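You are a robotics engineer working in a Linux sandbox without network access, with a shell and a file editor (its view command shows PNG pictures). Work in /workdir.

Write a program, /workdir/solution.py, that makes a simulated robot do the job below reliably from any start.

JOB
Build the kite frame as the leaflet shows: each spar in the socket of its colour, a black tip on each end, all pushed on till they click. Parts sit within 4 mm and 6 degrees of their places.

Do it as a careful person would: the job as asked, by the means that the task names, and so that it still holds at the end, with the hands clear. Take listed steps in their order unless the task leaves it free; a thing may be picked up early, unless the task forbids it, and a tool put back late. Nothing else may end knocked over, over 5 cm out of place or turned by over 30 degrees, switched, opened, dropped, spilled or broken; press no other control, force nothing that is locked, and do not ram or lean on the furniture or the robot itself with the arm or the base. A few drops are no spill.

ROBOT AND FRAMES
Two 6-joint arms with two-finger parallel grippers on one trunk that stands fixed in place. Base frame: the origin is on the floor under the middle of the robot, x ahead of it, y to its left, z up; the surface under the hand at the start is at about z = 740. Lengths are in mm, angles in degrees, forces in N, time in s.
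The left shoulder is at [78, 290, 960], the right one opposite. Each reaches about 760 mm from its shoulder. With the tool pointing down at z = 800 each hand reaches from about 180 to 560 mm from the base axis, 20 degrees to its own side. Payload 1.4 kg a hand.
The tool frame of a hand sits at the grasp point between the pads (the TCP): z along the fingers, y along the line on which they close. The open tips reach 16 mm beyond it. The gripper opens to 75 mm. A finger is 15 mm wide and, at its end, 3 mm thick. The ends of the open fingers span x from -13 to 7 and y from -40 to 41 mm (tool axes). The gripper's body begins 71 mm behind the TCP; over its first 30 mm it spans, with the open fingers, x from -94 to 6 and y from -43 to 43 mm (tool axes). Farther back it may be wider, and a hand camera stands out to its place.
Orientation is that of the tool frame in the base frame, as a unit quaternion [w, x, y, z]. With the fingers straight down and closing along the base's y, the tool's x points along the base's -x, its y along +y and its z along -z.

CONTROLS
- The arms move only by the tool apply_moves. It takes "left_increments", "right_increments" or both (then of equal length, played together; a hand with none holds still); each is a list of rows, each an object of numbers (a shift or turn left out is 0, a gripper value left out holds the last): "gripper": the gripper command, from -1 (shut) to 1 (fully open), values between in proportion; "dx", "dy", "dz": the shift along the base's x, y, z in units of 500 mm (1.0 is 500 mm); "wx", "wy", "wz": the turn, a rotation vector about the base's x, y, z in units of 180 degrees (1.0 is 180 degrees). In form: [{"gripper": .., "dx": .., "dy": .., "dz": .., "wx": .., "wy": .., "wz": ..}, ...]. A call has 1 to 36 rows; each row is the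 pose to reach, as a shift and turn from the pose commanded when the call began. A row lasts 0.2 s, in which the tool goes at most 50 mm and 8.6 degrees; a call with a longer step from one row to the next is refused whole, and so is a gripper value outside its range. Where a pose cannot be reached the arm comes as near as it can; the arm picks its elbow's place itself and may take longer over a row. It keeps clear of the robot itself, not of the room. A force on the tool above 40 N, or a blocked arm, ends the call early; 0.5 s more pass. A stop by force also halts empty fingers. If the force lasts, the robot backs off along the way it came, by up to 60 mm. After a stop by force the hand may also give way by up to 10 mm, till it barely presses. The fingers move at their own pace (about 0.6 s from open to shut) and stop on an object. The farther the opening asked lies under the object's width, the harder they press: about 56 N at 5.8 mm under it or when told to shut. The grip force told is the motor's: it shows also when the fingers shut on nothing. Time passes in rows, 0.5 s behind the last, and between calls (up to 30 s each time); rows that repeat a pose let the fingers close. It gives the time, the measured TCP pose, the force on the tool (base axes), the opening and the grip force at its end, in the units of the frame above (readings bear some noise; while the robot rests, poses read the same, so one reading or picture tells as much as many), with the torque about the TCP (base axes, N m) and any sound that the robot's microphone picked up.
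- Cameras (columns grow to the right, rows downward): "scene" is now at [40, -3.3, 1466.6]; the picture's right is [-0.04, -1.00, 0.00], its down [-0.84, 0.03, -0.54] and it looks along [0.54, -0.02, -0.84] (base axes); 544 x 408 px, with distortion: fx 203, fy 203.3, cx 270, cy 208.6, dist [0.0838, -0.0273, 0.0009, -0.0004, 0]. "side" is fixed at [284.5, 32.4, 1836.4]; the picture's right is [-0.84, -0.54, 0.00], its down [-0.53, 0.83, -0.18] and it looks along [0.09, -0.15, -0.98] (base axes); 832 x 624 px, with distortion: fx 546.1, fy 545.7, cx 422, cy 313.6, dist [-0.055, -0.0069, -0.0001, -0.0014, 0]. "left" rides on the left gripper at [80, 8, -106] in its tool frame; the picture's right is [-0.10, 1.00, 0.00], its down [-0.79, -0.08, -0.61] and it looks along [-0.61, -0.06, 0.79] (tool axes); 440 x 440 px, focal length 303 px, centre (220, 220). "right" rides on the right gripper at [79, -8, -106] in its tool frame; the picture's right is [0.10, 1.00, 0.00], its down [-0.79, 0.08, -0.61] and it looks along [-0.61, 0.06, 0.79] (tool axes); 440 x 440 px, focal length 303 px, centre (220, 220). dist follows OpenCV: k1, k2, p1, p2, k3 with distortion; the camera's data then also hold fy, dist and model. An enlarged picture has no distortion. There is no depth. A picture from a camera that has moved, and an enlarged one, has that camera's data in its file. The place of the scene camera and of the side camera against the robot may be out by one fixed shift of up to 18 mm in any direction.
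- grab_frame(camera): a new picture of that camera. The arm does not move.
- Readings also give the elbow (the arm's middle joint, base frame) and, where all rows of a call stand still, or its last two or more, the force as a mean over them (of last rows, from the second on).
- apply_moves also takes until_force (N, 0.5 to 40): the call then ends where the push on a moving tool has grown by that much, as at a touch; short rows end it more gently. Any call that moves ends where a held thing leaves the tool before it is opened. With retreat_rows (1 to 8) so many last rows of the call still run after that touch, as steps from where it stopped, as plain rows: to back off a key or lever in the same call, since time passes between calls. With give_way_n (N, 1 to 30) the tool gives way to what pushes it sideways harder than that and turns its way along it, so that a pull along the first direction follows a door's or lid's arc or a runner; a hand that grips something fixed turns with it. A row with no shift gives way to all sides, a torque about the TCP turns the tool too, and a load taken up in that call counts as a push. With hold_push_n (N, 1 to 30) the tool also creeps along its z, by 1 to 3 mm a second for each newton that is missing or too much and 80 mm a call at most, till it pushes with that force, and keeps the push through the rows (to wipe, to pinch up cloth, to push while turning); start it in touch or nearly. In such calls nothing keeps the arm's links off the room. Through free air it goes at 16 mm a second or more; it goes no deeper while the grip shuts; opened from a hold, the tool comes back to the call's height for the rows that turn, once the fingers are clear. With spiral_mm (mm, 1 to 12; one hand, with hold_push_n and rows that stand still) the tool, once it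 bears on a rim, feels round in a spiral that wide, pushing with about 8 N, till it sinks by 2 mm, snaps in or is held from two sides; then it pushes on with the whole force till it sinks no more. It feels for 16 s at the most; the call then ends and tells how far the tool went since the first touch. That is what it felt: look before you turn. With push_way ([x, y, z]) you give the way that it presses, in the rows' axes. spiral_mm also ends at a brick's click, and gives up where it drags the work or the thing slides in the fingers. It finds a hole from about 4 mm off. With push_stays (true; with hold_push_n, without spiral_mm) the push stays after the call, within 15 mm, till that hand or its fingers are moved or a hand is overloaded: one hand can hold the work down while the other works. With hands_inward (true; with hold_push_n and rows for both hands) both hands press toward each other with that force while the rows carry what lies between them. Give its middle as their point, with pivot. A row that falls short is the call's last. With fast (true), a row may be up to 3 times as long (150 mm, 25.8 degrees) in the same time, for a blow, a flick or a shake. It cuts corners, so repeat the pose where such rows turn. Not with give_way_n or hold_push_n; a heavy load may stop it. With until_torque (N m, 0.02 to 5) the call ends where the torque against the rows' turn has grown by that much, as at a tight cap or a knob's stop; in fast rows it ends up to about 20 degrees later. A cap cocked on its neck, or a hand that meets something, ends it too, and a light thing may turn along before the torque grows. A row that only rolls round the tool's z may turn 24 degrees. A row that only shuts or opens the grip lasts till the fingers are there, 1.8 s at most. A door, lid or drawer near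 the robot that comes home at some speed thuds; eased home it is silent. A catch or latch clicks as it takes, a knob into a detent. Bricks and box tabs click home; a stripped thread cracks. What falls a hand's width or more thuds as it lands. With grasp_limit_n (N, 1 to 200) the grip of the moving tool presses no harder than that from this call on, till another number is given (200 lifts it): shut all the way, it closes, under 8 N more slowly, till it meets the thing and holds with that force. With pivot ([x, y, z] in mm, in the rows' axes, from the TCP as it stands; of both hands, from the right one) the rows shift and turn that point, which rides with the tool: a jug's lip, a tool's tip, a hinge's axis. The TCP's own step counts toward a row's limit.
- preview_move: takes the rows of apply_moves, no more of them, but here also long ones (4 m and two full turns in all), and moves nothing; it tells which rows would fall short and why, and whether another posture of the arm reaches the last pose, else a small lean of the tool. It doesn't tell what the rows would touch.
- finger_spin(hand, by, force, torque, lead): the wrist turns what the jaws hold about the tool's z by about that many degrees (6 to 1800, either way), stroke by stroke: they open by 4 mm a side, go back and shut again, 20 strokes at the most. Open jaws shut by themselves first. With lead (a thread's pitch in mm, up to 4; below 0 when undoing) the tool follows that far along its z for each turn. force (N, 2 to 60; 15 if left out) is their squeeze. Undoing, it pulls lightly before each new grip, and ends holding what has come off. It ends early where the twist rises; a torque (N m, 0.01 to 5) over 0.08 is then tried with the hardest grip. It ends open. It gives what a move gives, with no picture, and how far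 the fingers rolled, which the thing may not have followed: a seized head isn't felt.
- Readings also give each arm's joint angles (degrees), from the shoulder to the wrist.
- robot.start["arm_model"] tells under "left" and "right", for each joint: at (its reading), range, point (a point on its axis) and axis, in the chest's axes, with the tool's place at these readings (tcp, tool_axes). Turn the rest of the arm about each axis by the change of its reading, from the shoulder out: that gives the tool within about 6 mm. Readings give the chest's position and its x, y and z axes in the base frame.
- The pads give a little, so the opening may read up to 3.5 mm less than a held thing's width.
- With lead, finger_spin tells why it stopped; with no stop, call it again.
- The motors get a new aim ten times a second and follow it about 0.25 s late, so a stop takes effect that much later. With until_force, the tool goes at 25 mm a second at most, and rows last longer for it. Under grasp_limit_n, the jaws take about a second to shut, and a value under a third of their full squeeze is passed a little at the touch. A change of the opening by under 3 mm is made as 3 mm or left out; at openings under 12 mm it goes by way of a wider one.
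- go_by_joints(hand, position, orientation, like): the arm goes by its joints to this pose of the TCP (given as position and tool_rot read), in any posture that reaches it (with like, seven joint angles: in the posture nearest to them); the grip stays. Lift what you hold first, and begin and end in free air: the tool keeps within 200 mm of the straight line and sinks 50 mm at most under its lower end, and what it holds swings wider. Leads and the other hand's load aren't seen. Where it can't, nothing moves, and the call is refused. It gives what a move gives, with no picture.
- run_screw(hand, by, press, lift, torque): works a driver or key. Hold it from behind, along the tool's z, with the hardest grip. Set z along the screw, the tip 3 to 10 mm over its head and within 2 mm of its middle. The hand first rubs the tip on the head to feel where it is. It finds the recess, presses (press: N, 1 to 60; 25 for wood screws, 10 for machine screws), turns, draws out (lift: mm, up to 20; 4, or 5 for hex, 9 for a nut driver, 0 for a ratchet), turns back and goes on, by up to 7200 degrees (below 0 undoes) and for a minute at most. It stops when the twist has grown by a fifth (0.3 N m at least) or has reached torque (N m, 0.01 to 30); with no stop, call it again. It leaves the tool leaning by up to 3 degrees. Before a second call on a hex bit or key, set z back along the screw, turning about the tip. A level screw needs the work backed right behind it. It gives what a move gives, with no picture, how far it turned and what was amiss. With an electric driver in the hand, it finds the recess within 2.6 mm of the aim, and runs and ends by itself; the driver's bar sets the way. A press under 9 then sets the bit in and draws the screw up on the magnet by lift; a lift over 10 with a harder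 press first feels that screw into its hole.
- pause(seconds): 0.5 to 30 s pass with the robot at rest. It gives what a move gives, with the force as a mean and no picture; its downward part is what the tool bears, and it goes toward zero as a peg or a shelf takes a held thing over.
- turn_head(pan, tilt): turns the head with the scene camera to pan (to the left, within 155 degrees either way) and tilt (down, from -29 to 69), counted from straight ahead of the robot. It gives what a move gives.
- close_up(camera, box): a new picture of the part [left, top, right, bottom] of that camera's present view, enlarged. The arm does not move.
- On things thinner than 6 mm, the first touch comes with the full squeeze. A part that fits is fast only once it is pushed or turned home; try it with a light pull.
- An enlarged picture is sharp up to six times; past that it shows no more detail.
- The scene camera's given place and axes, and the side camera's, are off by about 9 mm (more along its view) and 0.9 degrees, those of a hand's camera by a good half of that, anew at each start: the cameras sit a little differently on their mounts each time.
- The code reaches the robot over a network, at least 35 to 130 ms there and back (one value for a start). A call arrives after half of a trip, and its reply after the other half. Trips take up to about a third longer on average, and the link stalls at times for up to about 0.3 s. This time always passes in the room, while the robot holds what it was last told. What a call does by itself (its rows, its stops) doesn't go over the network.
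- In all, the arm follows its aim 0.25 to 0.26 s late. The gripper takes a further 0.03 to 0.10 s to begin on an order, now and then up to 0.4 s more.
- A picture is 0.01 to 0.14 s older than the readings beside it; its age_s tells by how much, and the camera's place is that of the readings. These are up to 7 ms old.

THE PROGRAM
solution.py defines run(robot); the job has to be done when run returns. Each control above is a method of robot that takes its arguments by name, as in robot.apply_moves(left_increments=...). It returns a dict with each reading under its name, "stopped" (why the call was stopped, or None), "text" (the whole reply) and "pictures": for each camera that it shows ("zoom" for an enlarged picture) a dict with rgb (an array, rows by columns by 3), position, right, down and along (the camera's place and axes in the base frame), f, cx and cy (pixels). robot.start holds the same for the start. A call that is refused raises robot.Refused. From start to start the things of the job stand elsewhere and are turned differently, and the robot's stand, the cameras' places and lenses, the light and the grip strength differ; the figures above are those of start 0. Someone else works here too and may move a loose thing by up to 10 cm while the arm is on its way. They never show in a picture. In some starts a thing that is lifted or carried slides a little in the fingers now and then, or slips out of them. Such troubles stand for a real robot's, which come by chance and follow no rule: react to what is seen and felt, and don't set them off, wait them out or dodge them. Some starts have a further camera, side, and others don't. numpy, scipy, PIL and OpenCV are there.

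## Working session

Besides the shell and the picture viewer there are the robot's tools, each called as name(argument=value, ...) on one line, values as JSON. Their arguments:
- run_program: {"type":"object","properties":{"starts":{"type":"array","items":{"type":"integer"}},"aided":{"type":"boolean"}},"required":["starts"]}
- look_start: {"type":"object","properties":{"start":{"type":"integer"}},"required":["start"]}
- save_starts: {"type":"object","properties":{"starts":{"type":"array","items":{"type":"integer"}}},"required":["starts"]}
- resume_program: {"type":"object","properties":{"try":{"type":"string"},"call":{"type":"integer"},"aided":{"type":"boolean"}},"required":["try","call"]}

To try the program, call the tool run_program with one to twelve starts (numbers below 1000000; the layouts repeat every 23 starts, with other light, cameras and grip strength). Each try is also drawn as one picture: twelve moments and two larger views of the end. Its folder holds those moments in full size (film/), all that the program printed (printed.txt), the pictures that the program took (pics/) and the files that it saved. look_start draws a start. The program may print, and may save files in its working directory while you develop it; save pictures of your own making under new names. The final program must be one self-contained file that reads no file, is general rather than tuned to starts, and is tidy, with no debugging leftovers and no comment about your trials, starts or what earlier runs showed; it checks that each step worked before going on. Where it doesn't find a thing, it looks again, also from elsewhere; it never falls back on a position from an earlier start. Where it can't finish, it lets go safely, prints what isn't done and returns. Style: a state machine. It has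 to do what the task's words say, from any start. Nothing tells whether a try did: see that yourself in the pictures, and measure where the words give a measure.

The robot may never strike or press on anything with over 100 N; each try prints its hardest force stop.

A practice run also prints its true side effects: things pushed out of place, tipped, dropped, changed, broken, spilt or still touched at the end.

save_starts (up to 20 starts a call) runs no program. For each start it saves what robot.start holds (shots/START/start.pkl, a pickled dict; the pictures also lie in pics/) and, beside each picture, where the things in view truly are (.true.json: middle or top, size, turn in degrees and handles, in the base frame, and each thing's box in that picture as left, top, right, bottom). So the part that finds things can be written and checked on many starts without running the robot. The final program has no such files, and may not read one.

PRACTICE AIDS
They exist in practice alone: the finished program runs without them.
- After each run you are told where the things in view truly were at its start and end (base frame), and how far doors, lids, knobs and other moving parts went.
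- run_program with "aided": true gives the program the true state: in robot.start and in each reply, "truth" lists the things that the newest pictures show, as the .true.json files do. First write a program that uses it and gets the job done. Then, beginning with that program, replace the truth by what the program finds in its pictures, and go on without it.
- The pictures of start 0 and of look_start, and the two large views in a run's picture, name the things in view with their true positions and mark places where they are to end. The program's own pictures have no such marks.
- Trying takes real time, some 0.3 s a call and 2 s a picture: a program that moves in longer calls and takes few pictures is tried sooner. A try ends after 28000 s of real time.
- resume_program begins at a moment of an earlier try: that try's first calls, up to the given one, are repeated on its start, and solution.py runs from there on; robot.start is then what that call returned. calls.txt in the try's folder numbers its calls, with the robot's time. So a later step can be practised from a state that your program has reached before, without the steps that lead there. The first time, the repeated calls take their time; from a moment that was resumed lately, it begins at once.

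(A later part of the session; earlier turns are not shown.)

```bash
cd /workdir/dev; cat l_fit.py
```

```text
    # ................................................................. fitting a part
    def gauge(self, hand, view=None, spread=8):
        """Sees how the load sits in the fingers; tells whether that is still near its working grasp."""
        part, T = hand.load, hand.T @ hand.load_pose
        sort = SORTS[part.sort]
        view = view or self.rig.look(hand, np.array([[*place(T, sort.middle), sort.radius + spread]]))
        fit = track(view, SHAPES[part.name], T, spread, spread, [hand.fingers()])
        if fit.support < SURE:
            return False
        hand.load_pose = inverse(hand.T) @ fit.T
        meant = inverse(WORKING[part.sort].T)
        return (np.linalg.norm(hand.load_pose[:3, 3] - meant[:3, 3]) < 9
                and angle_between(hand.load_pose[:3, 0], meant[:3, 0]) < 15)

    def seat_pose(self):
        return self.holder.T @ self.seat

    def gap(self):
        """The part's origin as seen from its seat: along the axis and across it."""
        return place(inverse(self.seat_pose()), (self.fitter.T @ self.fitter.load_pose)[:3, 3])

    def lined_up(self, along, aside=(0, 0, 0)):
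        """The tool pose that has the part on the seat's axis, that far in front of the seat."""
        seat, part = self.seat_pose(), self.fitter.T @ self.fitter.load_pose
        aligned = pose(swing(part[:3, 0], seat[:3, 0]) @ part[:3, :3], place(seat, along * EX + aside))
        return aligned @ inverse(self.fitter.load_pose)

    def sight(self, spread, tilt, apart=True):
        """Measures the seat, and the part too while they are apart, in one picture of the fitting hand."""
        hand, step, seat = self.fitter, self.steps[0], self.seat_pose()
        sort = SORTS[step[0]]
        view = self.rig.look(hand, np.array([[*place(hand.T @ hand.load_pose, sort.middle / 2), sort.radius * 0.7],
                                             [*place(seat, -20 * EX), 24 + spread]]))
        if apart and not self.gauge(hand, view, 4):
            raise Trouble('the part has shifted in the fingers')
        frame = seat @ inverse(seat_in_frame(*step))
        others = [hand.fingers(), (SHAPES[hand.load.name], hand.T @ hand.load_pose),
                  (finger_shape(self.holder.width), frame @ inverse(self.holder.load_pose))]
        name, expected = ('cross', frame) if step[0] == 'spar' else ('end', seat)
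        fit = track(view, SHAPES[name], expected, spread, tilt, others)
        if fit.support < SURE:
            raise Trouble('the seat is not seen')
        self.seat = inverse(self.holder.T) @ fit.T @ inverse(expected) @ seat

    def present(self):
        """Holds the frame out, and brings the part to where its camera sees the seat."""
        rig, holder, fitter, step = self.rig, self.holder, self.fitter, self.steps[0]
        for hand in (fitter, holder):
            if not self.gauge(hand):
                hand.working = False
                raise Trouble(f'the {hand.load.name} does not sit right in the fingers')
        frame, part = posture(*step)
        held = frame @ inverse(holder.load_pose)
        if holder.body().margins(holder.arm.joints(held), fitter.body().at(fitter.q))[6:8].min() < 25:
            self.park(fitter)
        rig.travel(holder, held, settle=True)
        part = holder.T @ inverse(held) @ part @ shift(-PLUG_LENGTH if step[0] == 'spar' else 8)
        rig.travel(fitter, part @ inverse(fitter.load_pose) @ BACK, settle=True)
        self.seat = holder.load_pose @ seat_in_frame(*step)
        self.sight(22 if step[0] == 'spar' else 40, 12)
        rig.slide(fitter, self.lined_up(14) @ BACK, self.lined_up(14), stride=14, shake=WOBBLE, learn=0.6)
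        return self.align

    def align(self):
        """Steers the part onto the seat's axis. After a miss it aims nearer or farther, which a picture tells least."""
        for attempt in range(8):
            self.sight(6 if attempt else 10, 4)
            eye = place(inverse(self.seat_pose()) @ self.fitter.T, self.fitter.mount[:3, 3])
            aside = unit(eye * (0, 1, 1)) * (0, 2.5, -2.5, 5, -5)[self.misses % 5]
            gap, part = self.gap() - aside, self.fitter.T @ self.fitter.load_pose
            if (gap[0] < 10 and np.hypot(*gap[1:]) < 0.9 + 0.15 * attempt
                    and angle_between(part[:3, 0], self.seat_pose()[:3, 0]) < 2 + 0.3 * attempt):
                return self.insert
            self.rig.slide(self.fitter, self.lined_up(7, aside), stride=8, shake=WOBBLE, learn=0.6)
        raise Trouble('the part does not settle in line')

    def creep(self, distance, stride):
        """Moves the part along the seat's axis in steps, shivering so that nothing sticks."""
        hand, count = self.fitter, int(np.ceil(abs(distance) / stride))
        start, way = hand.arm.tool(hand.aim), self.seat_pose()[:3, 0]
        aims = [hand.arm.joints(shift(*(way * distance * (i + 1) / count)) @ start, nearest=True) for i in range(count)]
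        self.rig.play({hand: [aim + size * DEAD_BAND for aim in aims for size in SHIVER]}, strict=False)

    def insert(self):
        """Slides the part in without force; it has to go most of the way, and to be seen on the seat's axis."""
        depth = PLUG_LENGTH if self.steps[0][0] == 'spar' else TIP_DEPTH
        self.creep(-self.gap()[0] - depth - 7, 4.4)
        print('in', self.gap())
        if self.gap()[0] < -depth / 2:
            self.sight(14, 4, apart=False)
            print('seen', self.gap())
            if np.hypot(*self.gap()[1:]) < 5:
                return self.press
        self.misses += 1
        if self.misses % 5 == 0:
            raise Trouble('the part does not find its seat')
        self.creep(depth + 16, 16)
        return self.align

    def press(self):
        """Both hands push toward each other, harder each time, until the part clicks."""
        holder, fitter, step = self.holder, self.fitter, self.steps[0]
        for force in (15, 20, 25, 30):
            seat, part = holder.T @ holder.load_pose @ seat_in_frame(*step), fitter.T @ fitter.load_pose
            rise = np.linspace(0, 1, 3 + force // 4)
            ramp = np.concatenate([rise[1:], [1], rise[::-1]])[:, None]
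            heard = self.rig.play({holder: holder.aim + ramp * holder.push(force * seat[:3, 0], seat[:3, 3]),
                                   fitter: fitter.aim + ramp * fitter.push(-force * part[:3, 0], part[:3, 3])}, strict=False)
            print('press', force, self.gap(), [l for l in heard.split('\n') if 'heard' in l])
            if 'snap' in heard or 'click' in heard:
                break
        return self.test

    def test(self):
        """Draws the fitting hand back a little: a part that is fast takes the frame along."""
        before = self.gap()[0]
        self.creep(27, 14)
        print('pull', self.gap())
        if self.gap()[0] - before > 10:
            raise Trouble('the part is not fast')
        self.creep(-18, 18)
        return self.release

    def release(self):
        hand = self.fitter
        self.fitted.append(self.steps[0])
        self.troubles, self.misses, self.seat, opening, hand.load = 0, 0, None, WORKING[hand.load.sort].opening, None
        self.rig.grip(hand, opening)
        self.rig.slide(hand, hand.T @ BACK, stride=12)
        self.park(hand)
        return self.choose

    # ....................................................... troubles, and the end
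    def recover(self):
        """Notes what has slipped out, and takes the hands away from the frame and the table."""
        rig, fitter = self.rig, self.fitter
        hands = (fitter, self.holder)
        for hand in hands:
            if hand.load and hand.width < 2:
                part, hand.load = hand.load, None
                part.T, part.known, part.laid = hand.T @ hand.load_pose, False, False
                part.T[2, 3] += LYING_Z - part.spot[2]
                self.loose.append(part)
        if self.seat is not None:
            if fitter.load and self.holder.load and self.gap()[0] < 8 and np.hypot(*self.gap()[1:]) < 25:
                before = self.gap()[0]
                self.creep(max(20, 14 - before), 10)
                if before < -8 and self.gap()[0] - before < 8:
                    self.creep(before - 14, 18)
                    return self.release
            self.seat = None
            rig.slide(fitter, fitter.T @ BACK, stride=12, slack=40)
            self.park(fitter)
        for hand in hands:
            if hand.body().margins(hand.q, hand.body().at(hand.q))[0] < -5:
                rig.slide(hand, *way_out(hand.body(), hand.T), slack=40)
        return self.survey if self.missing() else self.calibrate if self.uncalibrated else self.choose

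    def give_up(self):
        """Lays down what the hands hold, as well as can be done."""
        for step in (self.recover, *[self.lay] * 2):
            self.hand, self.user = self.fitter if self.fitter.load else self.holder, None
            try:
                if self.hand.load or step == self.recover:
                    step()
            except (Trouble, self.rig.robot.Refused) as trouble:
                print(f'while letting go: {trouble}')

    def finish(self):
        for hand in self.rig.hands.values():
            try:
                self.park(hand)
            except (Trouble, self.rig.robot.Refused) as trouble:
                print(f'the {hand.name} hand is not parked: {trouble}')
        undone = [f'{colour} spar' if sort == 'spar' else f'tip of the {colour} spar' for sort, colour in self.steps]
        print('Not done: ' + ', '.join(undone) if undone else 'The kite frame is built.')


def run(robot):
    Job(robot).run()
```

```bash
cd /workdir/dev; cat k_job.py z_debug.py lg.sh
```

```text
# ----------------------------------------------------------- the state machine
class Job:
    """Each state is a method that does one step, checks it and gives the next state.

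    The left hand holds the frame by its fin and the right hand fits the parts. A part that cannot be taken
    in its working grasp where it lies is first laid on the bare table, turned to suit that grasp.
    """
    PATIENCE = 14  # troubles that one step of the leaflet may have

    def __init__(self, robot):
        self.rig, self.table = Rig(robot), TableMap()
        self.holder, self.fitter = self.rig.hands['left'], self.rig.hands['right']
        self.loose, self.fitted, self.troubles, self.scans = [], [], 0, 0
        self.uncalibrated = list(self.rig.hands.values())
        self.part = self.user = self.hand = self.grasp = None  # what is fetched, for which hand, by which, and how
        self.seat, self.misses = None, 0

    def run(self):
        state = self.survey
        while state and self.troubles < self.PATIENCE:
            try:
                state = state()
            except (Trouble, self.rig.robot.Refused) as trouble:
                print(f'{state.__name__}: {trouble}')
                state, self.troubles = self.recover, self.troubles + 1
        if state:
            self.give_up()
        self.finish()

    # .......................................................... what is left to do
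    @property
    def steps(self):
        return [step for step in LEAFLET if step not in self.fitted]

    def wanted(self):
        """How many parts of each name are still to be taken from the table."""
        names = collections.Counter(['cross'] + [colour if sort == 'spar' else sort for sort, colour in self.steps])
        return names - collections.Counter(hand.load.name for hand in self.rig.hands.values() if hand.load)

    def missing(self):
        return self.wanted() - collections.Counter(part.name for part in self.loose)

    def nearest(self, name, hand):
        """The loose part of that name that the hand gets most easily."""
        return min((part for part in self.loose if part.name == name), default=None,
                   key=lambda part: self.reach(hand, part) - 500 * part.laid)

    @staticmethod
    def reach(hand, part):
        return np.linalg.norm((part.spot - hand.arm.base)[:2])

    def choose(self):
        for hand in (self.fitter, self.holder):
            if hand.load and not (hand.working and self.holder.load):
                self.hand, self.user = hand, self.holder if hand.load.sort == 'cross' else self.fitter
                return self.lay
        if not self.steps:
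            return self.put_down if self.holder.load else None
        if self.holder.load and self.fitter.load:
            return self.present
        sort, colour = self.steps[0]
        self.part, self.user = self.nearest(colour if sort == 'spar' else sort, self.fitter), self.fitter
        if not self.holder.load:
            frame = self.nearest('cross', self.holder)
            beyond = [part for part in self.loose if part.name != 'cross' and part.name in self.wanted() and not part.laid
                      and (part.awkward or self.reach(self.fitter, part) > max(self.reach(self.holder, part), 520))]
            self.part, self.user = (beyond[0], self.fitter) if beyond and frame and frame.known else (frame, self.holder)
        if self.part is None:
            raise Trouble('a part is missing')
        return self.plan if self.part.known else self.inspect

    # ............................................................. finding the parts
    def park(self, hand):
        distance, angle = pose_gap(hand.T, parking(hand))
        if distance > 30 or angle > 8:
            self.rig.travel(hand, parking(hand))

    def parked(self, hand, with_frame=False):
        """The balls of an arm as it waits, with its present load or with the whole frame."""
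        if with_frame:
            body = Body(hand, 7, carry(inverse(WORKING['cross'].T), frame_balls(LEAFLET)))
            return body.at(hand.arm.joints(FRAME_PARK @ WORKING['cross'].T))
        return hand.body().at(hand.arm.joints(parking(hand)))

    def covers(self, margin):
        """Balls over all that hides the table or is known not to be a new find."""
        known = [carry(part.T, part.balls()) + [0, 0, 0, 14] for part in self.loose if part.known and part.fitted]
        return np.vstack([self.rig.covers(margin)] + known)

    def note(self, seen):
        """Adds what one camera has sighted to the list of loose parts."""
        before = list(self.loose)
        for name, spot in seen:
            apart = [np.linalg.norm(part.spot - spot) - (38 if part in before else 12) - 30 * (name == 'cross')
                     for part in self.loose if part.name == name]
            if name in self.wanted() and min(apart, default=1) > 0:
                self.loose.append(Part(name, spot, self.fitted if name == 'cross' else []))

    def survey(self):
        """Searches the table through the fixed cameras, in enlarged tiles."""
        for hand in self.rig.hands.values():
            self.park(hand)
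        self.loose = [part for part in self.loose if part.known]
        for camera, whole in self.rig.fixed.items():
            pixels = whole.project(place(inverse(whole.T), self.table.points[8:-8, 12:-12]))
            pixels = pixels[whole.inside(pixels)]
            size = min(whole.size[0], 0.5 * whole.size[0] * whole.f / np.linalg.norm(whole.T[:3, 3] - (450, 0, TABLE_Z)) * 1.6)
            size = np.round(whole.size * size / whole.size[0])
            low, high = pixels.min(0), np.maximum(pixels.max(0) - size, pixels.min(0))
            counts = np.ceil((high - low) / (0.8 * size)).astype(int) + 1
            seen = []
            for corner in itertools.product(*map(np.linspace, low, high, counts)):
                corner = np.minimum(np.round(corner), whole.size - size)
                if ((pixels > corner + 0.1 * size) & (pixels < corner + 0.9 * size)).all(1).any():
                    view = self.rig.close_up(camera, [*corner, *(corner + size)])
                    self.table.update(camera, view, self.rig.covers(20))
                    seen += sightings(view, self.covers(0))
            self.note([(name, spot) for name, spot in seen if name in self.missing()])
            if not self.missing():
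                break
        return self.calibrate if self.uncalibrated else self.scan

    def calibrate(self):
        """Finds each hand camera's true place from the fingertips, seen against the bare table."""
        hand, distances = self.uncalibrated[0], self.distances()
        reach = np.linalg.norm(self.table.points - hand.arm.base, axis=-1)
        score = distances - 0.3 * np.abs(reach - 470) + self.rig.random.normal(size=reach.shape) * 10 * self.troubles
        T = viewpoint(hand, self.table.points.reshape(-1, 3)[score.argmax()], 130, self.parked(self.rig.other(hand)), -65)
        if T is None:
            raise Trouble('there is no place to look at the fingers')
        hand.opening = 75
        self.rig.travel(hand, T)
        error = camera_error(self.rig.look(hand), hand.T, hand.width)
        if error is None:
            raise Trouble('the fingertips are not seen clearly')
        hand.camera_error = error
        self.park(self.uncalibrated.pop(0))
        return self.calibrate if self.uncalibrated else self.scan

    def scan(self):
        """Looks for what the fixed cameras have missed with the hands' cameras, patch by patch."""
        patches = [np.array([x, y, LYING_Z]) for x, ys in ((400, (400, 140, -140, -400)), (600, (-400, -140, 140, 400))) for y in ys]
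        for _ in patches:
            if not self.missing():
                break
            spot, self.scans = patches[self.scans % len(patches)], self.scans + 1
            hand, T = self.spectator(spot, 210, self.holder if spot[1] > 0 else self.fitter)
            if hand:
                self.note([(name, spot) for name, spot in sightings(self.visit(hand, T), self.covers(0)) if name in self.missing()])
        if self.missing() and self.holder.load:
            return self.put_down
        return self.choose

    def spectator(self, spot, distance, preferred):
        """An empty hand that can look at a spot, and its pose for that."""
        for hand in (preferred, self.rig.other(preferred)):
            T = None if hand.load else viewpoint(hand, spot, distance, self.parked(self.rig.other(hand)))
            if T is not None:
                return hand, T
        return None, None

    def visit(self, hand, T):
        self.park(self.rig.other(hand))
        hand.opening = 75
        self.rig.travel(hand, T)
        return self.rig.look(hand)

    def inspect(self):
        """Goes near a part to see exactly where and how it lies."""
        part = self.part
        nearer = min(self.rig.hands.values(), key=lambda hand: self.reach(hand, part) - 120 * (hand is self.user))
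        hand, T = self.spectator(part.spot, 130, nearer)
        if hand is None and self.holder.load:
            part.laid, part.awkward = False, True
            return self.put_down
        self.loose.remove(part)
        if hand is None:
            raise Trouble(f'the {part.name} cannot be looked at')
        others = [other.spot for other in self.loose if other.known and other.name == part.name]
        spots = [spot for name, spot in sightings(self.visit(hand, T), self.covers(0)) if name == part.name
                 and all(np.linalg.norm(spot - other) > 25 for other in others)]
        for spot in sorted(spots, key=lambda spot: np.linalg.norm(spot - part.spot))[:2] + [part.spot]:
            view = self.rig.look(hand, np.array([[*spot, SORTS[part.sort].radius + 30]]))
            middle = shift(*-SORTS[part.sort].middle)
            fit = max((track(view, SHAPES[part.name], pose(turn(EZ, yaw), spot) @ middle, 28, 17, [hand.fingers()])
                       for yaw in range(0, 360, 30)), key=lambda fit: fit.support)
            if fit.support > SURE:
                part.T, part.known, part.laid = upright(part.sort, fit.T), True, False
                frame = carry(part.T, part.balls())
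                self.loose = [part] + [other for other in self.loose if other.known or not part.fitted
                                       or ball_gap(frame, np.array([[*other.spot, 25]])) > 0]
                return self.choose
        raise Trouble(f'the {part.name} is not where it was seen')

    # ...................................................... picking up and laying down
    def distances(self, without=None):
        balls = [carry(part.T, part.balls()) if part.known else np.array([[*part.spot, SORTS[part.sort].radius + 12]])
                 for part in self.loose if part is not without]
        return self.table.distances(np.vstack(balls + [np.zeros((0, 4))]))

    def lay_plan(self, hand, part, grasp, user):
        uses = [(hand, grasp, self.parked(self.rig.other(hand)))]
        if user:
            uses.append((user, WORKING[part.sort], self.parked(self.rig.other(user), user is self.fitter)))
        return plan_lay(self.table, self.distances(part), part, uses)

    def plan(self):
        """Chooses the hand and the grasp: the working grasp if it can be had, else one to move the part with."""
        part, user = self.part, self.user
        if part.sort == 'cross' or (part.laid and self.holder.load):
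            self.hand, self.grasp = user, WORKING[part.sort]
            if pick_spare(user, part, self.grasp, self.parked(self.rig.other(user))) > 4:
                return self.pick
        options, self.troubles = [], self.troubles + part.laid
        for hand in (hand for hand in self.rig.hands.values() if not hand.load):
            other = self.parked(self.rig.other(hand))
            for cost, grasp in fetching_grasps(part.sort):
                room = pick_spare(hand, part, grasp, other)
                if room > 4:
                    options.append((cost - min(room, 22) + 6 * (hand is not user), hand, grasp))
        plans = []
        for cost, hand, grasp in sorted(options, key=lambda option: option[0]):
            plan = self.lay_plan(hand, part, laying(grasp.T, grasp.width), user)
            plans += [(cost - plan[0], hand, grasp)] if plan else []
            if len(plans) == 4:
                break
        if plans:
            _, self.hand, self.grasp = min(plans, key=lambda plan: plan[0])
            return self.pick
        if self.holder.load:
            part.laid, part.awkward = False, True
            return self.put_down
        part.known = False
        raise Trouble(f'no hand can take the {part.name}')

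    def locate(self, hand, part, spread):
        """Corrects the pose of a part that lies in front of the hand; gives how far off it was, or None."""
        before, sort = part.T, SORTS[part.sort]
        view = self.rig.look(hand, np.array([[*part.spot, sort.radius + spread]]))
        guesses = [before] + [before @ pose(turn(EZ, 180), 2 * sort.middle)] * (part.sort == 'tip')
        fit = max((track(view, SHAPES[part.name], guess, spread, 14, [hand.fingers()]) for guess in guesses),
                  key=lambda fit: fit.support)
        if fit.support < SURE:
            return None
        part.T = upright(part.sort, fit.T)
        return pose_gap(before, part.T)

    def pick(self):
        rig, hand, part, grasp = self.rig, self.hand, self.part, self.grasp
        self.park(rig.other(hand))
        hand.opening = grasp.opening
        far = approach(part.sort, part.T, grasp)[0]
        rig.travel(hand, far, settle=True)
        for spread in (32, 12, 10, 10):
            gap = self.locate(hand, part, spread)
            if gap is None or gap[1] > 25:
                rig.slide(hand, far)
                part.known = gap is not None
                raise Trouble(f'the {part.name} does not lie as expected')
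            if spread < 32 and gap[0] < 6:
                break
            rig.slide(hand, approach(part.sort, part.T, grasp)[1], shake=WOBBLE, learn=0.6)
        _, near, tool = approach(part.sort, part.T, grasp)
        rig.slide(hand, tool, stride=6, shake=SHIVER)
        rig.grip(hand, 0)
        if abs(hand.width - grasp.width) > 2.2:
            width = hand.width
            rig.grip(hand, grasp.opening)
            rig.slide(hand, near, far)
            part.known = False
            raise Trouble(f'the fingers stopped at {width} mm on the {part.name}')
        self.loose.remove(part)
        hand.load, hand.load_pose, hand.working = part, inverse(grasp.T), grasp is WORKING[part.sort]
        lifted, up, back = way_out(hand.body(), tool)
        rig.slide(hand, lifted, stride=6)
        rig.slide(hand, up, back, slack=20)
        return self.choose

    def put_down(self):
        self.troubles += 1
        self.hand, self.user = self.holder, self.holder if self.steps else None
        return self.lay

    def lay(self):
        """Lays the hand's load on a bare spot where the hand that needs it next can take it."""
        rig, hand, part = self.rig, self.hand, self.hand.load
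        self.park(rig.other(hand))
        for camera, whole in rig.fixed.items():
            self.table.update(camera, rig.close_up(camera, [0, 0, *whole.size]), rig.covers(20))
        grasp = laying(inverse(hand.load_pose), hand.width)
        plan = self.lay_plan(hand, part, grasp, self.user) or self.lay_plan(hand, part, grasp, None)
        if plan is None:
            raise Trouble(f'there is no room for the {part.name}')
        tool = plan[1] @ grasp.T
        lifted, up, _ = way_out(hand.body(), tool)
        rig.travel(hand, up, settle=True)
        rig.slide(hand, lifted, stride=14)
        rig.slide(hand, shift(z=-7) @ tool, stride=4, shake=SHIVER)
        part.T, part.laid, hand.load = plan[1], True, None
        self.loose.append(part)
        rig.grip(hand, grasp.opening)
        rig.slide(hand, tool @ shift(z=-25), shift(z=45) @ tool @ shift(z=-25), stride=14)
        return self.survey if self.missing() and part.sort == 'cross' else self.choose


# ---- development hooks (not part of the final program)
import pickle, time, os, traceback
np.set_printoptions(precision=1, suppress=True, linewidth=200)
_FILE = open('log.txt', 'w'); _print = print
def print(*a, **k): _print(*a, file=_FILE, flush=True, **k)
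_LOG = {'n': 0, 'tracks': [], 'views': [], 'moves': []}
_track = track
def _shape_name(s):
    return next((k for k, v in SHAPES.items() if v is s), None)
def track(view, shape, expected, spread, tilt, others=(), **k):
    fit = _track(view, shape, expected, spread, tilt, others, **k)
    if not hasattr(view, 'n'):
        view.n = len(_LOG['views'])
        _LOG['views'].append(dict(png=cv2.imencode('.png', view.rgb.astype(np.uint8))[1], T=view.T, f=view.f, centre=view.centre, tint=view.tint, call=_LOG['n'], tools=_LOG['tools']()))
    _LOG['tracks'].append(dict(view=view.n, name=_shape_name(shape), expected=expected, spread=spread, tilt=tilt, k=k, T=fit.T, support=fit.support, state=_LOG['state'],
                               others=[(_shape_name(s) or s.opening, T) for s, T in others]))
    if tilt != 17:
        print(f'      v{view.n} {_shape_name(shape)} {fit.support:.2f} d', place(inverse(expected), fit.T[:3, 3]), 'a %.1f' % angle_between(fit.T[:3, 0], expected[:3, 0]))
    return fit
_finger_shape = finger_shape
def finger_shape(opening):
    s = _finger_shape(opening); s.opening = opening; return s
class _Robot:
    def __init__(s, r): s.r = r; s.start = r.start; s.Refused = r.Refused; s.t = 0; s.truth = None
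    def __getattr__(s, name):
        def f(**k):
            r = getattr(s.r, name)(**k); _LOG['n'] += 1; s.t = r.get('time', s.t)
            s.truth = r.get('truth', s.truth)
            extra = [l for l in r['text'].split('\n') if not l.startswith(('left_', 'right_', 'time', 'chest', 'head', 'left j', 'right j')) and 'times;' not in l and 'stops so far' not in l and l.strip()]
            if (extra and name == 'apply_moves') or r.get('stopped'): print('   >>', _LOG['n'], r.get('stopped'), extra)
            return r
        return f
_play = Rig.play
def _logged_play(self, paths, *a, **k):
    rec = dict(call=_LOG['n'], state=_LOG.get('state'), rows={h.name: np.array(r) for h, r in paths.items()}, before={n: (h.aim, h.q) for n, h in self.hands.items()}); _LOG['moves'].append(rec)
    try: return _play(self, paths, *a, **k)
    finally: rec['after'] = {n: (h.aim, h.q, h.width) for n, h in self.hands.items()}
Rig.play = _logged_play
def _dump(j):
    P = lambda p: None if p is None else dict(name=p.name, T=p.T, known=p.known, laid=p.laid)
    return dict(loose=[P(p) for p in j.loose], fitted=list(j.fitted), layers=dict(j.table.layers), tints=j.rig.tints,
                hands={n: dict(load=P(h.load), **{k: getattr(h, k) for k in ('mount', 'camera_error', 'aim', 'lead', 'opening', 'load_pose', 'working')}) for n, h in j.rig.hands.items()})
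def _restore(j, d):
    if isinstance(d, str): d = pickle.load(open(__import__('glob').glob('/workdir/runs/' + d)[0], 'rb'))
    j.fitted += d['fitted']; j.uncalibrated = []; j.table.layers.update(d['layers']); j.rig.tints = d['tints']
    def P(p):
        if p is None: return None
        q = Part(p['name'], np.zeros(3), j.fitted if p['name'] == 'cross' else []); q.T, q.known, q.laid = p['T'], p['known'], p['laid']; return q
    j.loose = [P(p) for p in d['loose']]
    for n, h in j.rig.hands.items():
        for k, v in d['hands'][n].items(): setattr(h, k, P(v) if k == 'load' else v)
def _wrap(name):
    f = getattr(Job, name)
    def g(self):
        _LOG['state'] = name; t = time.process_time()
        who = self.part.name if self.part and name in ('inspect', 'plan', 'pick') else ''
        if name != 'choose': print(f'[{_LOG["n"]} t={self.rig.robot.t:.0f}] {name} {who}', (self.part.spot if who else ''), (self.hand.name if name in ('pick', 'lay') else ''))
        if name in ('present', 'survey', 'put_down') or (name == 'choose' and not self.fitter.load):
            pickle.dump(_dump(self), open(f'job_{_LOG["n"]}_{name}.pkl', 'wb'))
        r = f(self)
        if name in ('survey', 'scan'): print('    loose', [(p.name, p.spot.round()[:2].astype(int).tolist()) for p in self.loose])
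        if name == 'calibrate': print('    errors', [h.camera_error for h in self.rig.hands.values()])
        if name == 'inspect': print('    at', self.part.spot, 'axis', self.part.T[:3, 0] * 10, 'support %.2f' % max([t['support'] for t in _LOG['tracks'][-12:]] + [0]))
        if name == 'plan' and self.grasp is not None: print('    grasp', 'working' if self.grasp is WORKING[self.part.sort] else (self.grasp.T[:3, 2] * 10, self.grasp.width), '%.1fs' % (time.process_time() - t))
        if name == 'lay': print('    laid', self.loose[-1].name, self.loose[-1].spot, self.loose[-1].T[:3, 0] * 10)
        if name == 'pick': print('    width', self.hand.width)
        return r
    g.__name__ = name; setattr(Job, name, g)
for _n in 'survey calibrate scan choose inspect plan pick put_down lay present align insert press test release recover give_up finish'.split(): _wrap(_n)
def run(robot):
    if 'left' not in robot.start.get('pictures', {}):
        old = pickle.load(open(__import__('glob').glob('/workdir/runs/' + FROM.split('/')[0] + '/start.pkl')[0], 'rb'))
        robot.start = {**old, **robot.start, 'pictures': old['pictures']}
    pickle.dump(dict(robot.start), open('start.pkl', 'wb'))
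    job = Job(_Robot(robot)); _LOG['tools'] = lambda: {n: (h.T, h.width) for n, h in job.rig.hands.items()}
    try:
        if globals().get('FROM'): _restore(job, FROM); _LOG['n'] = int(FROM.split('job_')[1].split('_')[0])
        if globals().get('DEV_MAIN'): DEV_MAIN(job)
        else: job.run()
    except Exception: print(traceback.format_exc())
    finally:
        _FILE.close(); L = open('log.txt').read().split('\n'); _print(sum(' recover' in l for l in L), 'recoveries;', L[-2:][0][:150])
        pickle.dump({k: _LOG[k] for k in ('tracks', 'views', 'moves')}, open('tracks.pkl', 'wb'))
#!/bin/bash
# compact log: lg.sh RUN
cat /workdir/runs/$1*/log.txt | grep -v '^      v[0-9]* [a-z]* 0.[6789]' | grep -v '^    \(grasp\|width\|laid\|at\) \|\] plan \|\] scan\|heard: snap.\]$' | cut -c1-${2:-140}
```

```bash
cd /workdir/dev; cat d_shapes.py e_vision.py f_calib.py f_find.py
```

```text
# ------------------------------------------------- shapes as a camera sees them
class Shape:
    """Convex solids, each of one kind of surface, and the rims and sides of those that are round."""

    def __init__(self):
        self.solids, self.rims, self.sides = [], [], []

    def block(self, kind, corners):
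        planes = np.unique(ConvexHull(corners).equations.round(4), axis=0)
        self.solids.append((kind, planes))
        return self

    def box(self, kind, low, high):
        return self.block(kind, np.array(list(itertools.product(*zip(low, high))), float))

    def lathe(self, kind, profile, T=np.eye(4), rims=True):
        """Adds a body of revolution about the x of T; the profile lists (distance along, radius)."""
        angles = np.linspace(0, 2 * np.pi, 24, endpoint=False)
        for (s0, r0), (s1, r1) in zip(profile, profile[1:]):
            if s1 > s0:
                self.block(kind, place(T, [[s, r * np.cos(a), r * np.sin(a)]
                                           for s, r in ((s0, r0), (s1, r1)) for a in angles]))
                if s1 - s0 > 1.2:
                    self.sides.append((kind, T, s0, r0, s1, r1))
        self.rims += [(kind, T, s, r) for s, r in profile if rims]
        return self

    def edges(self, eye, spacing):
        """Points on the rims and on the sides' outlines as seen from `eye`, with tangents and kinds."""
        points, tangents, kinds = [], [], []

        def add(kind, T, local, along):
            points.append(place(T, local))
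            tangents.append(unit(along) @ T[:3, :3].T)
            kinds.extend([kind] * len(local))

        for kind, T, s, r in self.rims:
            a = np.linspace(0, 2 * np.pi, max(8, int(2 * np.pi * r / spacing)), endpoint=False)
            add(kind, T, np.column_stack([s + 0 * a, r * np.cos(a), r * np.sin(a)]),
                np.column_stack([0 * a, -np.sin(a), np.cos(a)]))
        for kind, T, s0, r0, s1, r1 in self.sides:
            x, y, z = place(inverse(T), eye)
            cosine = (r0 + (r1 - r0) * (x - s0) / (s1 - s0)) / max(np.hypot(y, z), 1e-6)
            count = max(1, round((s1 - s0) / spacing))
            for sign in (-1, 1) if abs(cosine) < 1 else ():
                a = np.arctan2(z, y) + sign * np.arccos(cosine)
                start, end = (np.array([s, r * np.cos(a), r * np.sin(a)]) for s, r in ((s0, r0), (s1, r1)))
                part = (np.arange(count)[:, None] + 0.5) / count
                add(kind, T, start + part * (end - start), np.tile(end - start, (count, 1)))
        return np.vstack(points), np.vstack(tangents), np.array(kinds)


def cast(bodies, rays):
    """What rays from the origin meet first among (shape, pose) pairs: its kind and its distance."""
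    nearest, kinds = np.full(len(rays), np.inf), np.full(len(rays), 'nothing')
    for shape, T in bodies:
        eye, ways = inverse(T)[:3, 3], rays @ T[:3, :3]
        for kind, planes in shape.solids:
            slope = ways @ planes[:, :3].T
            slope[slope == 0] = 1e-12
            reach = -(planes[:, :3] @ eye + planes[:, 3]) / slope
            enter = np.where(slope < 0, reach, 0).max(1)
            hit = (enter < np.where(slope > 0, reach, np.inf).min(1)) & (enter < nearest)
            nearest[hit], kinds[hit] = enter[hit], kind
    return kinds, nearest


def cross_shape():
    shape = Shape().box('white', (-13, -13, -10), (13, 13, 10)).box('white', (-11, -4, 10), (11, 4, 24))
    for colour, yaw in SOCKET_YAW.items():
        shape.lathe(colour, [(13, SOCKET_RADIUS), (SOCKET_MOUTH, SOCKET_RADIUS), (SOCKET_MOUTH, 5.4)],
                    pose(turn(EZ, yaw)))
    return shape


def spar_shape(colour):
    shape = Shape().lathe(colour, PLUG_PROFILE)
    return shape.lathe('wood', [(PLUG_PROFILE[-1][0], 3.0), (95, 3.0)], rims=False)


def finger_shape(opening):
    """Both fingers, a little too large, as things that hide others."""
    shape = Shape()
    corners = np.array([[8, 0, 17], [-4, 0, 17], [8, 4, 17], [-4, 4, 17], [8, 0, -48], [8, 26, -48],
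                        [-72, 0, -48], [-72, 20, -48]], float) + [0, opening / 2 - 0.3, 0]
    shape.block('finger', corners).block('finger', corners * [1, -1, 1])
    return shape.box('finger', (-94, -68, -80), (6, 68, -48))


SOCKET_RADIUS = 8.5
PLUG_PROFILE = [(0, 2.1), (1.5, 3.4), (16, 3.4), (16, 5.0), (27, 5.0), (27, 3.1), (56, 3.1)]
TIP_PROFILE = [(0, 5.2), (0, 6.4), (0.5, 7.0), (16.5, 7.0), (18, 4.2), (20, 4.2), (21.5, 7.0), (24.5, 6.5), (26, 3.0)]
END_PROFILE = [(-70, 3.0), (-1.2, 3.0), (0, 1.9)]
SHAPES = {colour: spar_shape(colour) for colour in SPAR_LENGTH}
SHAPES.update(cross=cross_shape(), tip=Shape().lathe('black', TIP_PROFILE), end=Shape().lathe('wood', END_PROFILE))
SHAPES['end'].rims.pop(0)

# ------------------------------------------------------------------ vision
TABLE_TINT = np.array([0.20, -0.37])


def step(x):
    return 1 / (1 + np.exp(-np.clip(x, -30, 30)))


def sample(image, pixels):
    """Interpolated values of an image at a two-dimensional array of pixel positions."""
    return cv2.remap(image, np.asarray(pixels, np.float32), None, cv2.INTER_LINEAR, borderMode=cv2.BORDER_REPLICATE)


def table_tint(rgb):
    """The table top's red and blue against its green, as logarithms, in a picture that shows it."""
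    values = np.log(np.asarray(rgb, float).reshape(-1, 3) + 1)
    tint = values[:, [0, 2]] - values[:, [1]]
    wood = (np.abs(tint - TABLE_TINT) < (0.2, 0.15)).all(1) & (values[:, 1] > 4)
    return np.median(tint[wood], axis=0) if wood.mean() > 0.03 else TABLE_TINT


class View:
    """A picture without distortion, with its camera's pose and what kind of surface each pixel shows."""

    def __init__(self, picture, tint, offset=(0, 0, 0)):
        axes = np.column_stack([picture['right'], picture['down'], picture['along']])
        self.T = pose(Rotation.from_matrix(axes).as_matrix(), np.add(picture['position'], offset))
        self.rgb = np.asarray(picture['rgb'], np.float32)
        self.f, self.centre = float(picture['f']), np.array([picture['cx'], picture['cy']], float)
        self.size = np.array(self.rgb.shape[1::-1])
        self.tint, self.maps = tint, {}

    def project(self, points):
        """Pixels of points given in the camera's own frame."""
        return self.centre + self.f * points[..., :2] / np.maximum(points[..., 2:], 1.0)

    def rays(self, pixels):
        return unit(np.concatenate([(pixels - self.centre) / self.f, np.ones_like(pixels[..., :1])], -1))

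    def inside(self, pixels, border=0):
        return ((pixels >= border) & (pixels <= self.size - 1 - border)).all(-1)

    def balanced(self, blur):
        """The picture, blurred and freed of its camera's colour cast."""
        return cv2.GaussianBlur(self.rgb, (0, 0), blur) * np.exp(np.insert(TABLE_TINT - self.tint, 1, 0)).astype(np.float32)

    def kind(self, name):
        """How surely each pixel shows the named kind of surface, from 0 to 1."""
        if not self.maps:
            r, g, b = np.log(self.balanced(0.9) + 2).transpose(2, 0, 1)
            dim = np.log(self.balanced(1.4) + 2)
            warmth, redness = dim[..., 0] - dim[..., 2], dim[..., 0] - dim[..., 1]
            wood = step((r - b - 0.33) / 0.04) * step((g - b - 0.15) / 0.04) * step((0.95 - g + b) / 0.08)
            self.maps = {
                'red': step((r - g - 0.72) / 0.08),
                'green': step((g - r - 0.25) / 0.08) * step((g - b - 0.1) / 0.05),
                'blue': step((b - r - 0.25) / 0.08) * step((b - g - 0.1) / 0.05),
                'yellow': step((g - b - 0.9) / 0.08) * step((0.6 - r + g) / 0.05),
                'wood': wood * step((0.42 - np.abs(r - g)) / 0.03) * step((r - g - 0.03) / 0.03),
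                'black': step((0.42 - np.abs(warmth)) / 0.04) * step((0.22 - np.abs(redness)) / 0.04)
                * step((4.85 - dim[..., 1]) / 0.1),
                'brown': step((redness - 0.33) / 0.03) * step((4.6 - dim[..., 1]) / 0.1)}
        return self.maps[name]


class Outline:
    """The edges of a shape that a view should show, the shape standing at T in the camera's frame."""

    def __init__(self, view, shape, T, others):
        scale = view.f / max(T[2, 3], 30.0)
        points, tangents, kinds = shape.edges(inverse(T)[:3, 3], max(1.0, 5 / scale))
        self.points, self.tangents = points, tangents
        pixels, normals = self.seen(view, T)
        bodies = [(shape, T)] + list(others)
        clear = cast(bodies, view.rays(pixels))[1] > np.linalg.norm(place(T, points), axis=1) - 0.7
        gap = max(2.0, 0.3 * scale) * normals
        behind, ahead = (cast(bodies, view.rays(pixels + sign * gap))[0] for sign in (-1, 1))
        keep = clear & ((behind == kinds) | (ahead == kinds)) & (behind != 'finger') & (ahead != 'finger')
        self.points, self.kinds = points[keep], kinds[keep]
        self.tangents = (tangents * np.where(behind == kinds, 1, -1)[:, None])[keep]
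        self.outer = (behind != ahead)[keep]

    def seen(self, view, T):
        """Pixels of the edge points and their normals, which point out of the shape."""
        points = place(T, self.points)
        pixels = view.project(points)
        along = unit(view.project(points + 0.1 * self.tangents @ T[:3, :3].T) - pixels)
        return pixels, along[:, ::-1] * [1, -1]


def find_edges(view, outline, T, reach):
    """The likeliest edge within `reach` pixels of each outline point: its pixel, normal and certainty."""
    pixels, normals = outline.seen(view, T)
    steps = np.arange(-int(reach) - 7, int(reach) + 8)
    lines = pixels[:, None] + steps[:, None] * normals[:, None]
    along = normals[:, None, ::-1] * [1, -1]
    colours = np.mean([sample(view.rgb, lines + k * along) for k in (-3, -1.5, 0, 1.5, 3)], axis=0)
    own = np.zeros(lines.shape[:2], np.float32)
    for kind in set(outline.kinds):
        own[outline.kinds == kind] = sample(view.kind(kind), lines[outline.kinds == kind])

    def at(values, offset):
        return values[:, 6 + offset:values.shape[1] - 6 + offset]

    slope = (at(colours, 1) - at(colours, -1)) - 0.125 * (at(colours, 4) - at(colours, -4))
    sharp = np.linalg.norm(slope, axis=2) / (at(colours, 0).mean(2) + 40)
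    inner, outer = np.maximum(at(own, -3), at(own, -6)), at(own, 3)
    light = np.log(colours.mean(2) + 10)
    darker = step((at(light, 3) - at(light, -3) - 0.15) / 0.04) * step((4.6 - at(light, -3)) / 0.1)
    fits = np.where(outline.outer[:, None], inner * (1 - outer), 0.6 * inner * outer)
    fits = np.where((outline.kinds == 'wood')[:, None], at(own, -3), fits)
    fits = np.where(((outline.kinds == 'black') & outline.outer)[:, None], np.maximum(fits, 0.9 * darker), fits)
    peak = (sharp >= np.roll(sharp, 1, 1)) & (sharp >= np.roll(sharp, -1, 1)) & view.inside(at(lines, 0), 4)
    peak[:, [0, -1]] = False
    certainty = peak * fits * sharp ** 2 / (sharp ** 2 + 0.04 ** 2)
    steps = steps[6:-6]
    best = (certainty * np.exp(-0.7 * (steps / reach) ** 2)).argmax(1).clip(1, len(steps) - 2)
    rows = np.arange(len(best))
    before, here, after = (sharp[rows, best + k] for k in (-1, 0, 1))
    offset = steps[best] + np.clip(0.5 * (after - before) / np.maximum(2 * here - before - after, 1e-6), -1, 1)
    return pixels + offset[:, None] * normals, normals, certainty[rows, best]


def nudged(T, change):
    """A pose shifted and turned about its own origin by six numbers (mm, radians)."""
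    return pose(rot(change[3:]) @ T[:3, :3], T[:3, 3] + change[:3])


def difference(A, B):
    return np.concatenate([A[:3, 3] - B[:3, 3], rotvec(A[:3, :3] @ B[:3, :3].T)])


def fit_edges(view, outline, T, prior, weight, reaches):
    """Draws a pose onto the picture's edges; gives it with its information matrix and its support."""
    for reach in reaches:
        targets, normals, certainty = find_edges(view, outline, T, reach)
        for _ in range(3):
            points = place(T, outline.points)
            pixels = view.project(points)
            miss = ((targets - pixels) * normals).sum(1)
            pull = np.column_stack([normals * view.f, -(normals * (pixels - view.centre)).sum(1)]) / points[:, 2:]
            J = np.hstack([pull, np.cross(points - T[:3, 3], pull)])
            spread = max(0.7, 0.25 * reach)
            trust = certainty / (1 + (miss / spread) ** 2) / spread ** 2
            information = J.T @ (trust[:, None] * J)
            T = nudged(T, np.linalg.solve(information + weight, J.T @ (trust * miss) - weight @ difference(T, prior)))
    counted = outline.outer & view.inside(pixels, 5)
    support = (certainty * (np.abs(miss) < 1.6))[counted].sum() / max(counted.sum(), 25)
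    return T, information, support


def edge_fields(view, kinds, blur, stride, margin):
    """Per kind of surface, two thinned-out maps that tell where its edges run and which way they face."""
    fields = {}
    for kind in kinds:
        if kind == 'wood':
            light = np.log(cv2.GaussianBlur(view.rgb.mean(2), (0, 0), 1.0) + 40)
            light -= cv2.GaussianBlur(light, (0, 0), 2.5)
            slope = (cv2.Sobel(light, -1, 1, 0) + 1j * cv2.Sobel(light, -1, 0, 1)) / 8
            field = slope ** 2 / (np.abs(slope) ** 2 + 0.005 ** 2) * cv2.dilate(view.kind(kind), np.ones((5, 5))) / 3
        else:
            field = (cv2.Sobel(view.kind(kind), -1, 1, 0) + 1j * cv2.Sobel(view.kind(kind), -1, 0, 1)) / -8
        pair = cv2.GaussianBlur(np.dstack([field.real, field.imag]).astype(np.float32), (0, 0), blur) * 2.5 * blur
        pair = np.dstack([np.clip(pair, -1, 1), np.full(pair.shape[:2], -0.2, np.float32)])[::stride, ::stride]
        fields[kind] = np.pad(pair, ((margin, margin), (margin, margin), (0, 0)))
    return fields


def rough_poses(view, outline, prior, spread, tilt, count=3):
    """Poses near the prior whose outline, slid over the picture, matches it best."""
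    middle = place(prior, outline.points.mean(0))
    scale = view.f / middle[2]
    blur = float(np.clip(0.6 * scale, 2.0, 6.0))
    stride = int(blur)
    span = int(min(spread * scale, 260) / stride) + 1
    chosen = np.flatnonzero(outline.outer)
    chosen = chosen[::len(chosen) // 70 + 1]
    fields = edge_fields(view, set(outline.kinds[chosen]), blur, stride, 2 * span)
    offsets = np.arange(-span, span + 1) * stride
    penalty = 0.08 * (offsets[:, None] ** 2 + offsets ** 2) / (spread * scale) ** 2
    ray, found = unit(middle), []
    for spin, depth in itertools.product(np.linspace(-tilt, tilt, 2 * int(tilt / 3.5) + 3), (-0.6, 0, 0.6)):
        R = turn(ray, spin)
        T = pose(R, middle + depth * min(spread, 25) * ray - R @ middle) @ prior
        pixels, normals = outline.seen(view, T)
        score = np.zeros((2 * span + 1, 2 * span + 1), np.float32)
        for i in chosen:
            field, (nx, ny) = fields[outline.kinds[i]], normals[i]
            u, v = np.round(pixels[i] / stride).astype(int) + span
            window = field[max(v, 0):v + 2 * span + 1, max(u, 0):u + 2 * span + 1]
            if min(u, v) >= 0 and window.shape[:2] == score.shape:
                facing = (nx * nx - ny * ny, 2 * nx * ny) if outline.kinds[i] == 'wood' else (nx, ny)
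                score += window @ np.array([*facing, 1], np.float32)
        score = score / len(chosen) - penalty - 0.02 * (spin / tilt) ** 2
        v, u = np.unravel_index(score.argmax(), score.shape)
        towards = view.rays(view.project(middle) + [offsets[u], offsets[v]])
        found.append((score[v, u], pose(None, (towards - ray) * np.linalg.norm(middle)) @ T))
    return [T for _, T in sorted(found, key=lambda item: -item[0])[:count]], blur


Fit = collections.namedtuple('Fit', 'T information support')
SURE = 0.45  # the share of an outline that has to lie on edges for a thing to count as seen


def track(view, shape, expected, spread, tilt, others=()):
    """Finds a shape within about `spread` mm and `tilt` degrees of where it is expected (base frame)."""
    to_camera = inverse(view.T)
    prior = to_camera @ expected
    others = [(other, to_camera @ T) for other, T in others]
    if prior[2, 3] < 30:
        return Fit(expected, np.zeros((6, 6)), 0.0)
    outline = Outline(view, shape, prior, others)
    if outline.outer.sum() < 8:
        return Fit(expected, np.zeros((6, 6)), 0.0)
    weight = np.diag(np.repeat([3 / spread, 3 / np.radians(tilt)], 3) ** 2)
    starts, blur = rough_poses(view, outline, prior, spread, tilt)
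    fits = []
    for T in starts:
        for reaches in ((3 * blur, 2 * blur), (1.5 * blur, 4), (3, 2.5)):
            outline = Outline(view, shape, T, others)
            if outline.outer.sum() < 8:
                break
            T, information, support = fit_edges(view, outline, T, prior, weight, reaches)
        else:
            fits.append(Fit(view.T @ T, information, support))
    return max(fits, key=lambda fit: fit.support, default=Fit(expected, np.zeros((6, 6)), 0.0))


def fingertip(view, expected):
    """The pixel of a fingertip's apex near the expected one, or None unless a clean grey wedge stands before wood."""
    zoom = view.f / 300
    offsets = np.arange(-65, 65, 0.25) * zoom
    colours = sample(view.balanced(0.8 * zoom), np.dstack(np.meshgrid(offsets, offsets)) + expected)
    warmth = colours[..., 0] - colours[..., 2]
    behind = cv2.morphologyEx(cv2.blur(warmth, (9, 9)), cv2.MORPH_CLOSE, np.ones((1, 141)))
    count, labels, stats, _ = cv2.connectedComponentsWithStats(((warmth < 0.6 * behind) & (behind > 12)).astype(np.uint8))
    for label in np.argsort(-stats[1:, cv2.CC_STAT_AREA])[:3] + 1:
        finger, top = labels == label, stats[label, cv2.CC_STAT_TOP]
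        if 16 <= top < len(offsets) - 70:
            widths = finger[[top + 12, top + 32, top + 64]].sum(1) / 4
            if ((widths > (6, 9.5, 15)) & (widths < (11, 17, 27))).all():
                return expected + [offsets[0] + np.flatnonzero(finger[top + 6]).mean() * 0.25 * zoom, offsets[top]]
    return None


def camera_error(view, tool, opening):
    """How far a hand's camera truly sits from its given place (tool axes), or None if that cannot be seen."""
    apexes = place(inverse(view.T) @ tool, FINGER_APEX * [[1, -1, 1], [1, 1, 1]] + np.outer([-1, 1], EY) * opening / 2)
    pixels = [fingertip(view, pixel) for pixel in view.project(apexes)]
    if any(pixel is None for pixel in pixels):
        return None
    across = [np.eye(3) - np.outer(ray, ray) for ray in view.rays(np.array(pixels))]
    error = np.linalg.solve(sum(across), sum(P @ apex for P, apex in zip(across, apexes)))
    if np.abs(view.project(apexes - error) - pixels).max() > view.f / 120 or np.linalg.norm(error) > 32:
        return None
    return tool[:3, :3].T @ view.T[:3, :3] @ error


# ---------------------------------------------------- finding things on the table
LYING_Z = TABLE_Z + 15
Blob = collections.namedtuple('Blob', 'spot thickness length')


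def hidden(eye, points, balls):
    """Which points the balls hide from an eye."""
    ways = unit(points - eye)
    balls = balls[np.linalg.norm(balls[:, :3] - eye, axis=1) > balls[:, 3] + 35]
    towards = balls[:, :3] - eye
    along = np.maximum(ways @ towards.T, 0)
    return ((towards ** 2).sum(1) - along ** 2 < balls[:, 3] ** 2).any(-1)


def blobs(view, kind, covers):
    """Patches of one kind of surface that lie on the table or on a rest, with their sizes in mm."""
    mask = (view.kind(kind) > 0.5).astype(np.uint8)
    mask = cv2.morphologyEx(mask, cv2.MORPH_CLOSE, np.ones((3, 3), np.uint8))
    count, labels, stats, centres = cv2.connectedComponentsWithStats(mask)
    inward = cv2.distanceTransform(mask, cv2.DIST_L2, 5)
    ground = np.maximum(view.kind('wood'), view.kind('brown'))
    eye, found = view.T[:3, 3], []
    for label in np.flatnonzero(stats[1:, cv2.CC_STAT_AREA] > 25) + 1:
        ray = view.rays(centres[label])
        way = view.T[:3, :3] @ ray
        distance = (LYING_Z - eye[2]) / min(way[2], -1e-3)
        spot, mm = eye + distance * way, distance * ray[2] / view.f
        if not (100 < spot[0] < 830 and abs(spot[1]) < 640) or hidden(eye, spot, covers):
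            continue
        patch = labels == label
        outward = cv2.distanceTransform((~patch).astype(np.uint8), cv2.DIST_L2, 3) * mm
        ring = (outward > 7) & (outward < 16)
        if ring.any() and ground[ring].mean() > 0.4:
            length = max(cv2.minAreaRect(np.argwhere(patch).astype(np.float32))[1]) * mm
            found.append(Blob(spot, (2 * inward[patch].max() - 1) * mm, length))
    return found


def sightings(view, covers):
    """Names and places of all that looks like a part in a view."""
    found, sockets = [], []
    for colour in SPAR_LENGTH:
        for blob in blobs(view, colour, covers):
            if 11.5 < blob.thickness < 24:
                sockets.append((colour, blob.spot))
            elif 4.5 < blob.thickness <= 11.5 and 24 < blob.length < 75:
                found.append((colour, blob.spot))
    for _, spot in sockets:
        near = {colour: other for colour, other in sockets if np.linalg.norm(other - spot) < 70}
        if len(near) > 1:
            found.append(('cross', np.mean(list(near.values()), axis=0)))
    return found + [('tip', blob.spot) for blob in blobs(view, 'black', covers)
                    if 6.5 < blob.thickness < 18 and 11 < blob.length < 36]


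class TableMap:
    """Where the table top is bare, as the cameras have last seen it."""
    CELL, CORNER = 5.0, np.array([100.0, -650.0])

    def __init__(self):
        cells = np.stack(np.meshgrid(np.arange(140), np.arange(261), indexing='ij'), -1)
        self.points = np.dstack([self.CORNER + self.CELL * cells, np.full(cells.shape[:2], TABLE_Z + 6)])
        self.layers = collections.defaultdict(lambda: np.zeros((2,) + cells.shape[:2], bool))

    def update(self, camera, view, covers):
        pixels = view.project(place(inverse(view.T), self.points))
        seen = view.inside(pixels) & ~hidden(view.T[:3, 3], self.points, covers)
        for layer, kind in zip(self.layers[camera], ('wood', 'brown')):
            layer[seen] = sample(view.kind(kind), pixels)[seen] > 0.5

    def distances(self, balls):
        """For each cell the distance to the nearest rest, table edge or one of the balls."""
        wood, brown = np.any(list(self.layers.values()), axis=0).astype(np.uint8)
        brown = cv2.morphologyEx(cv2.morphologyEx(brown, cv2.MORPH_CLOSE, np.ones((3, 3))), cv2.MORPH_OPEN, np.ones((3, 3)))
        bare = cv2.morphologyEx(wood, cv2.MORPH_CLOSE, np.ones((7, 7))) * (1 - brown)
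        bare[[0, -1]] = bare[:, [0, -1]] = 0
        for ball in balls:
            bare[np.linalg.norm(self.points[..., :2] - ball[:2], axis=-1) < ball[3] + 3] = 0
        return (cv2.distanceTransform(bare, cv2.DIST_L2, 5) - cv2.distanceTransform(1 - bare, cv2.DIST_L2, 5)) * self.CELL

    def room(self, distances, balls):
        """The least room around those of the balls (or stacks of them) that are low enough to meet things."""
        cells = np.round((balls[..., :2] - self.CORNER) / self.CELL).astype(int).clip(0, np.array(distances.shape) - 1)
        room = distances[cells[..., 0], cells[..., 1]] - balls[..., 3]
        return np.where(balls[..., 2] - balls[..., 3] < CLUTTER_Z, room, np.inf).min(-1)
```

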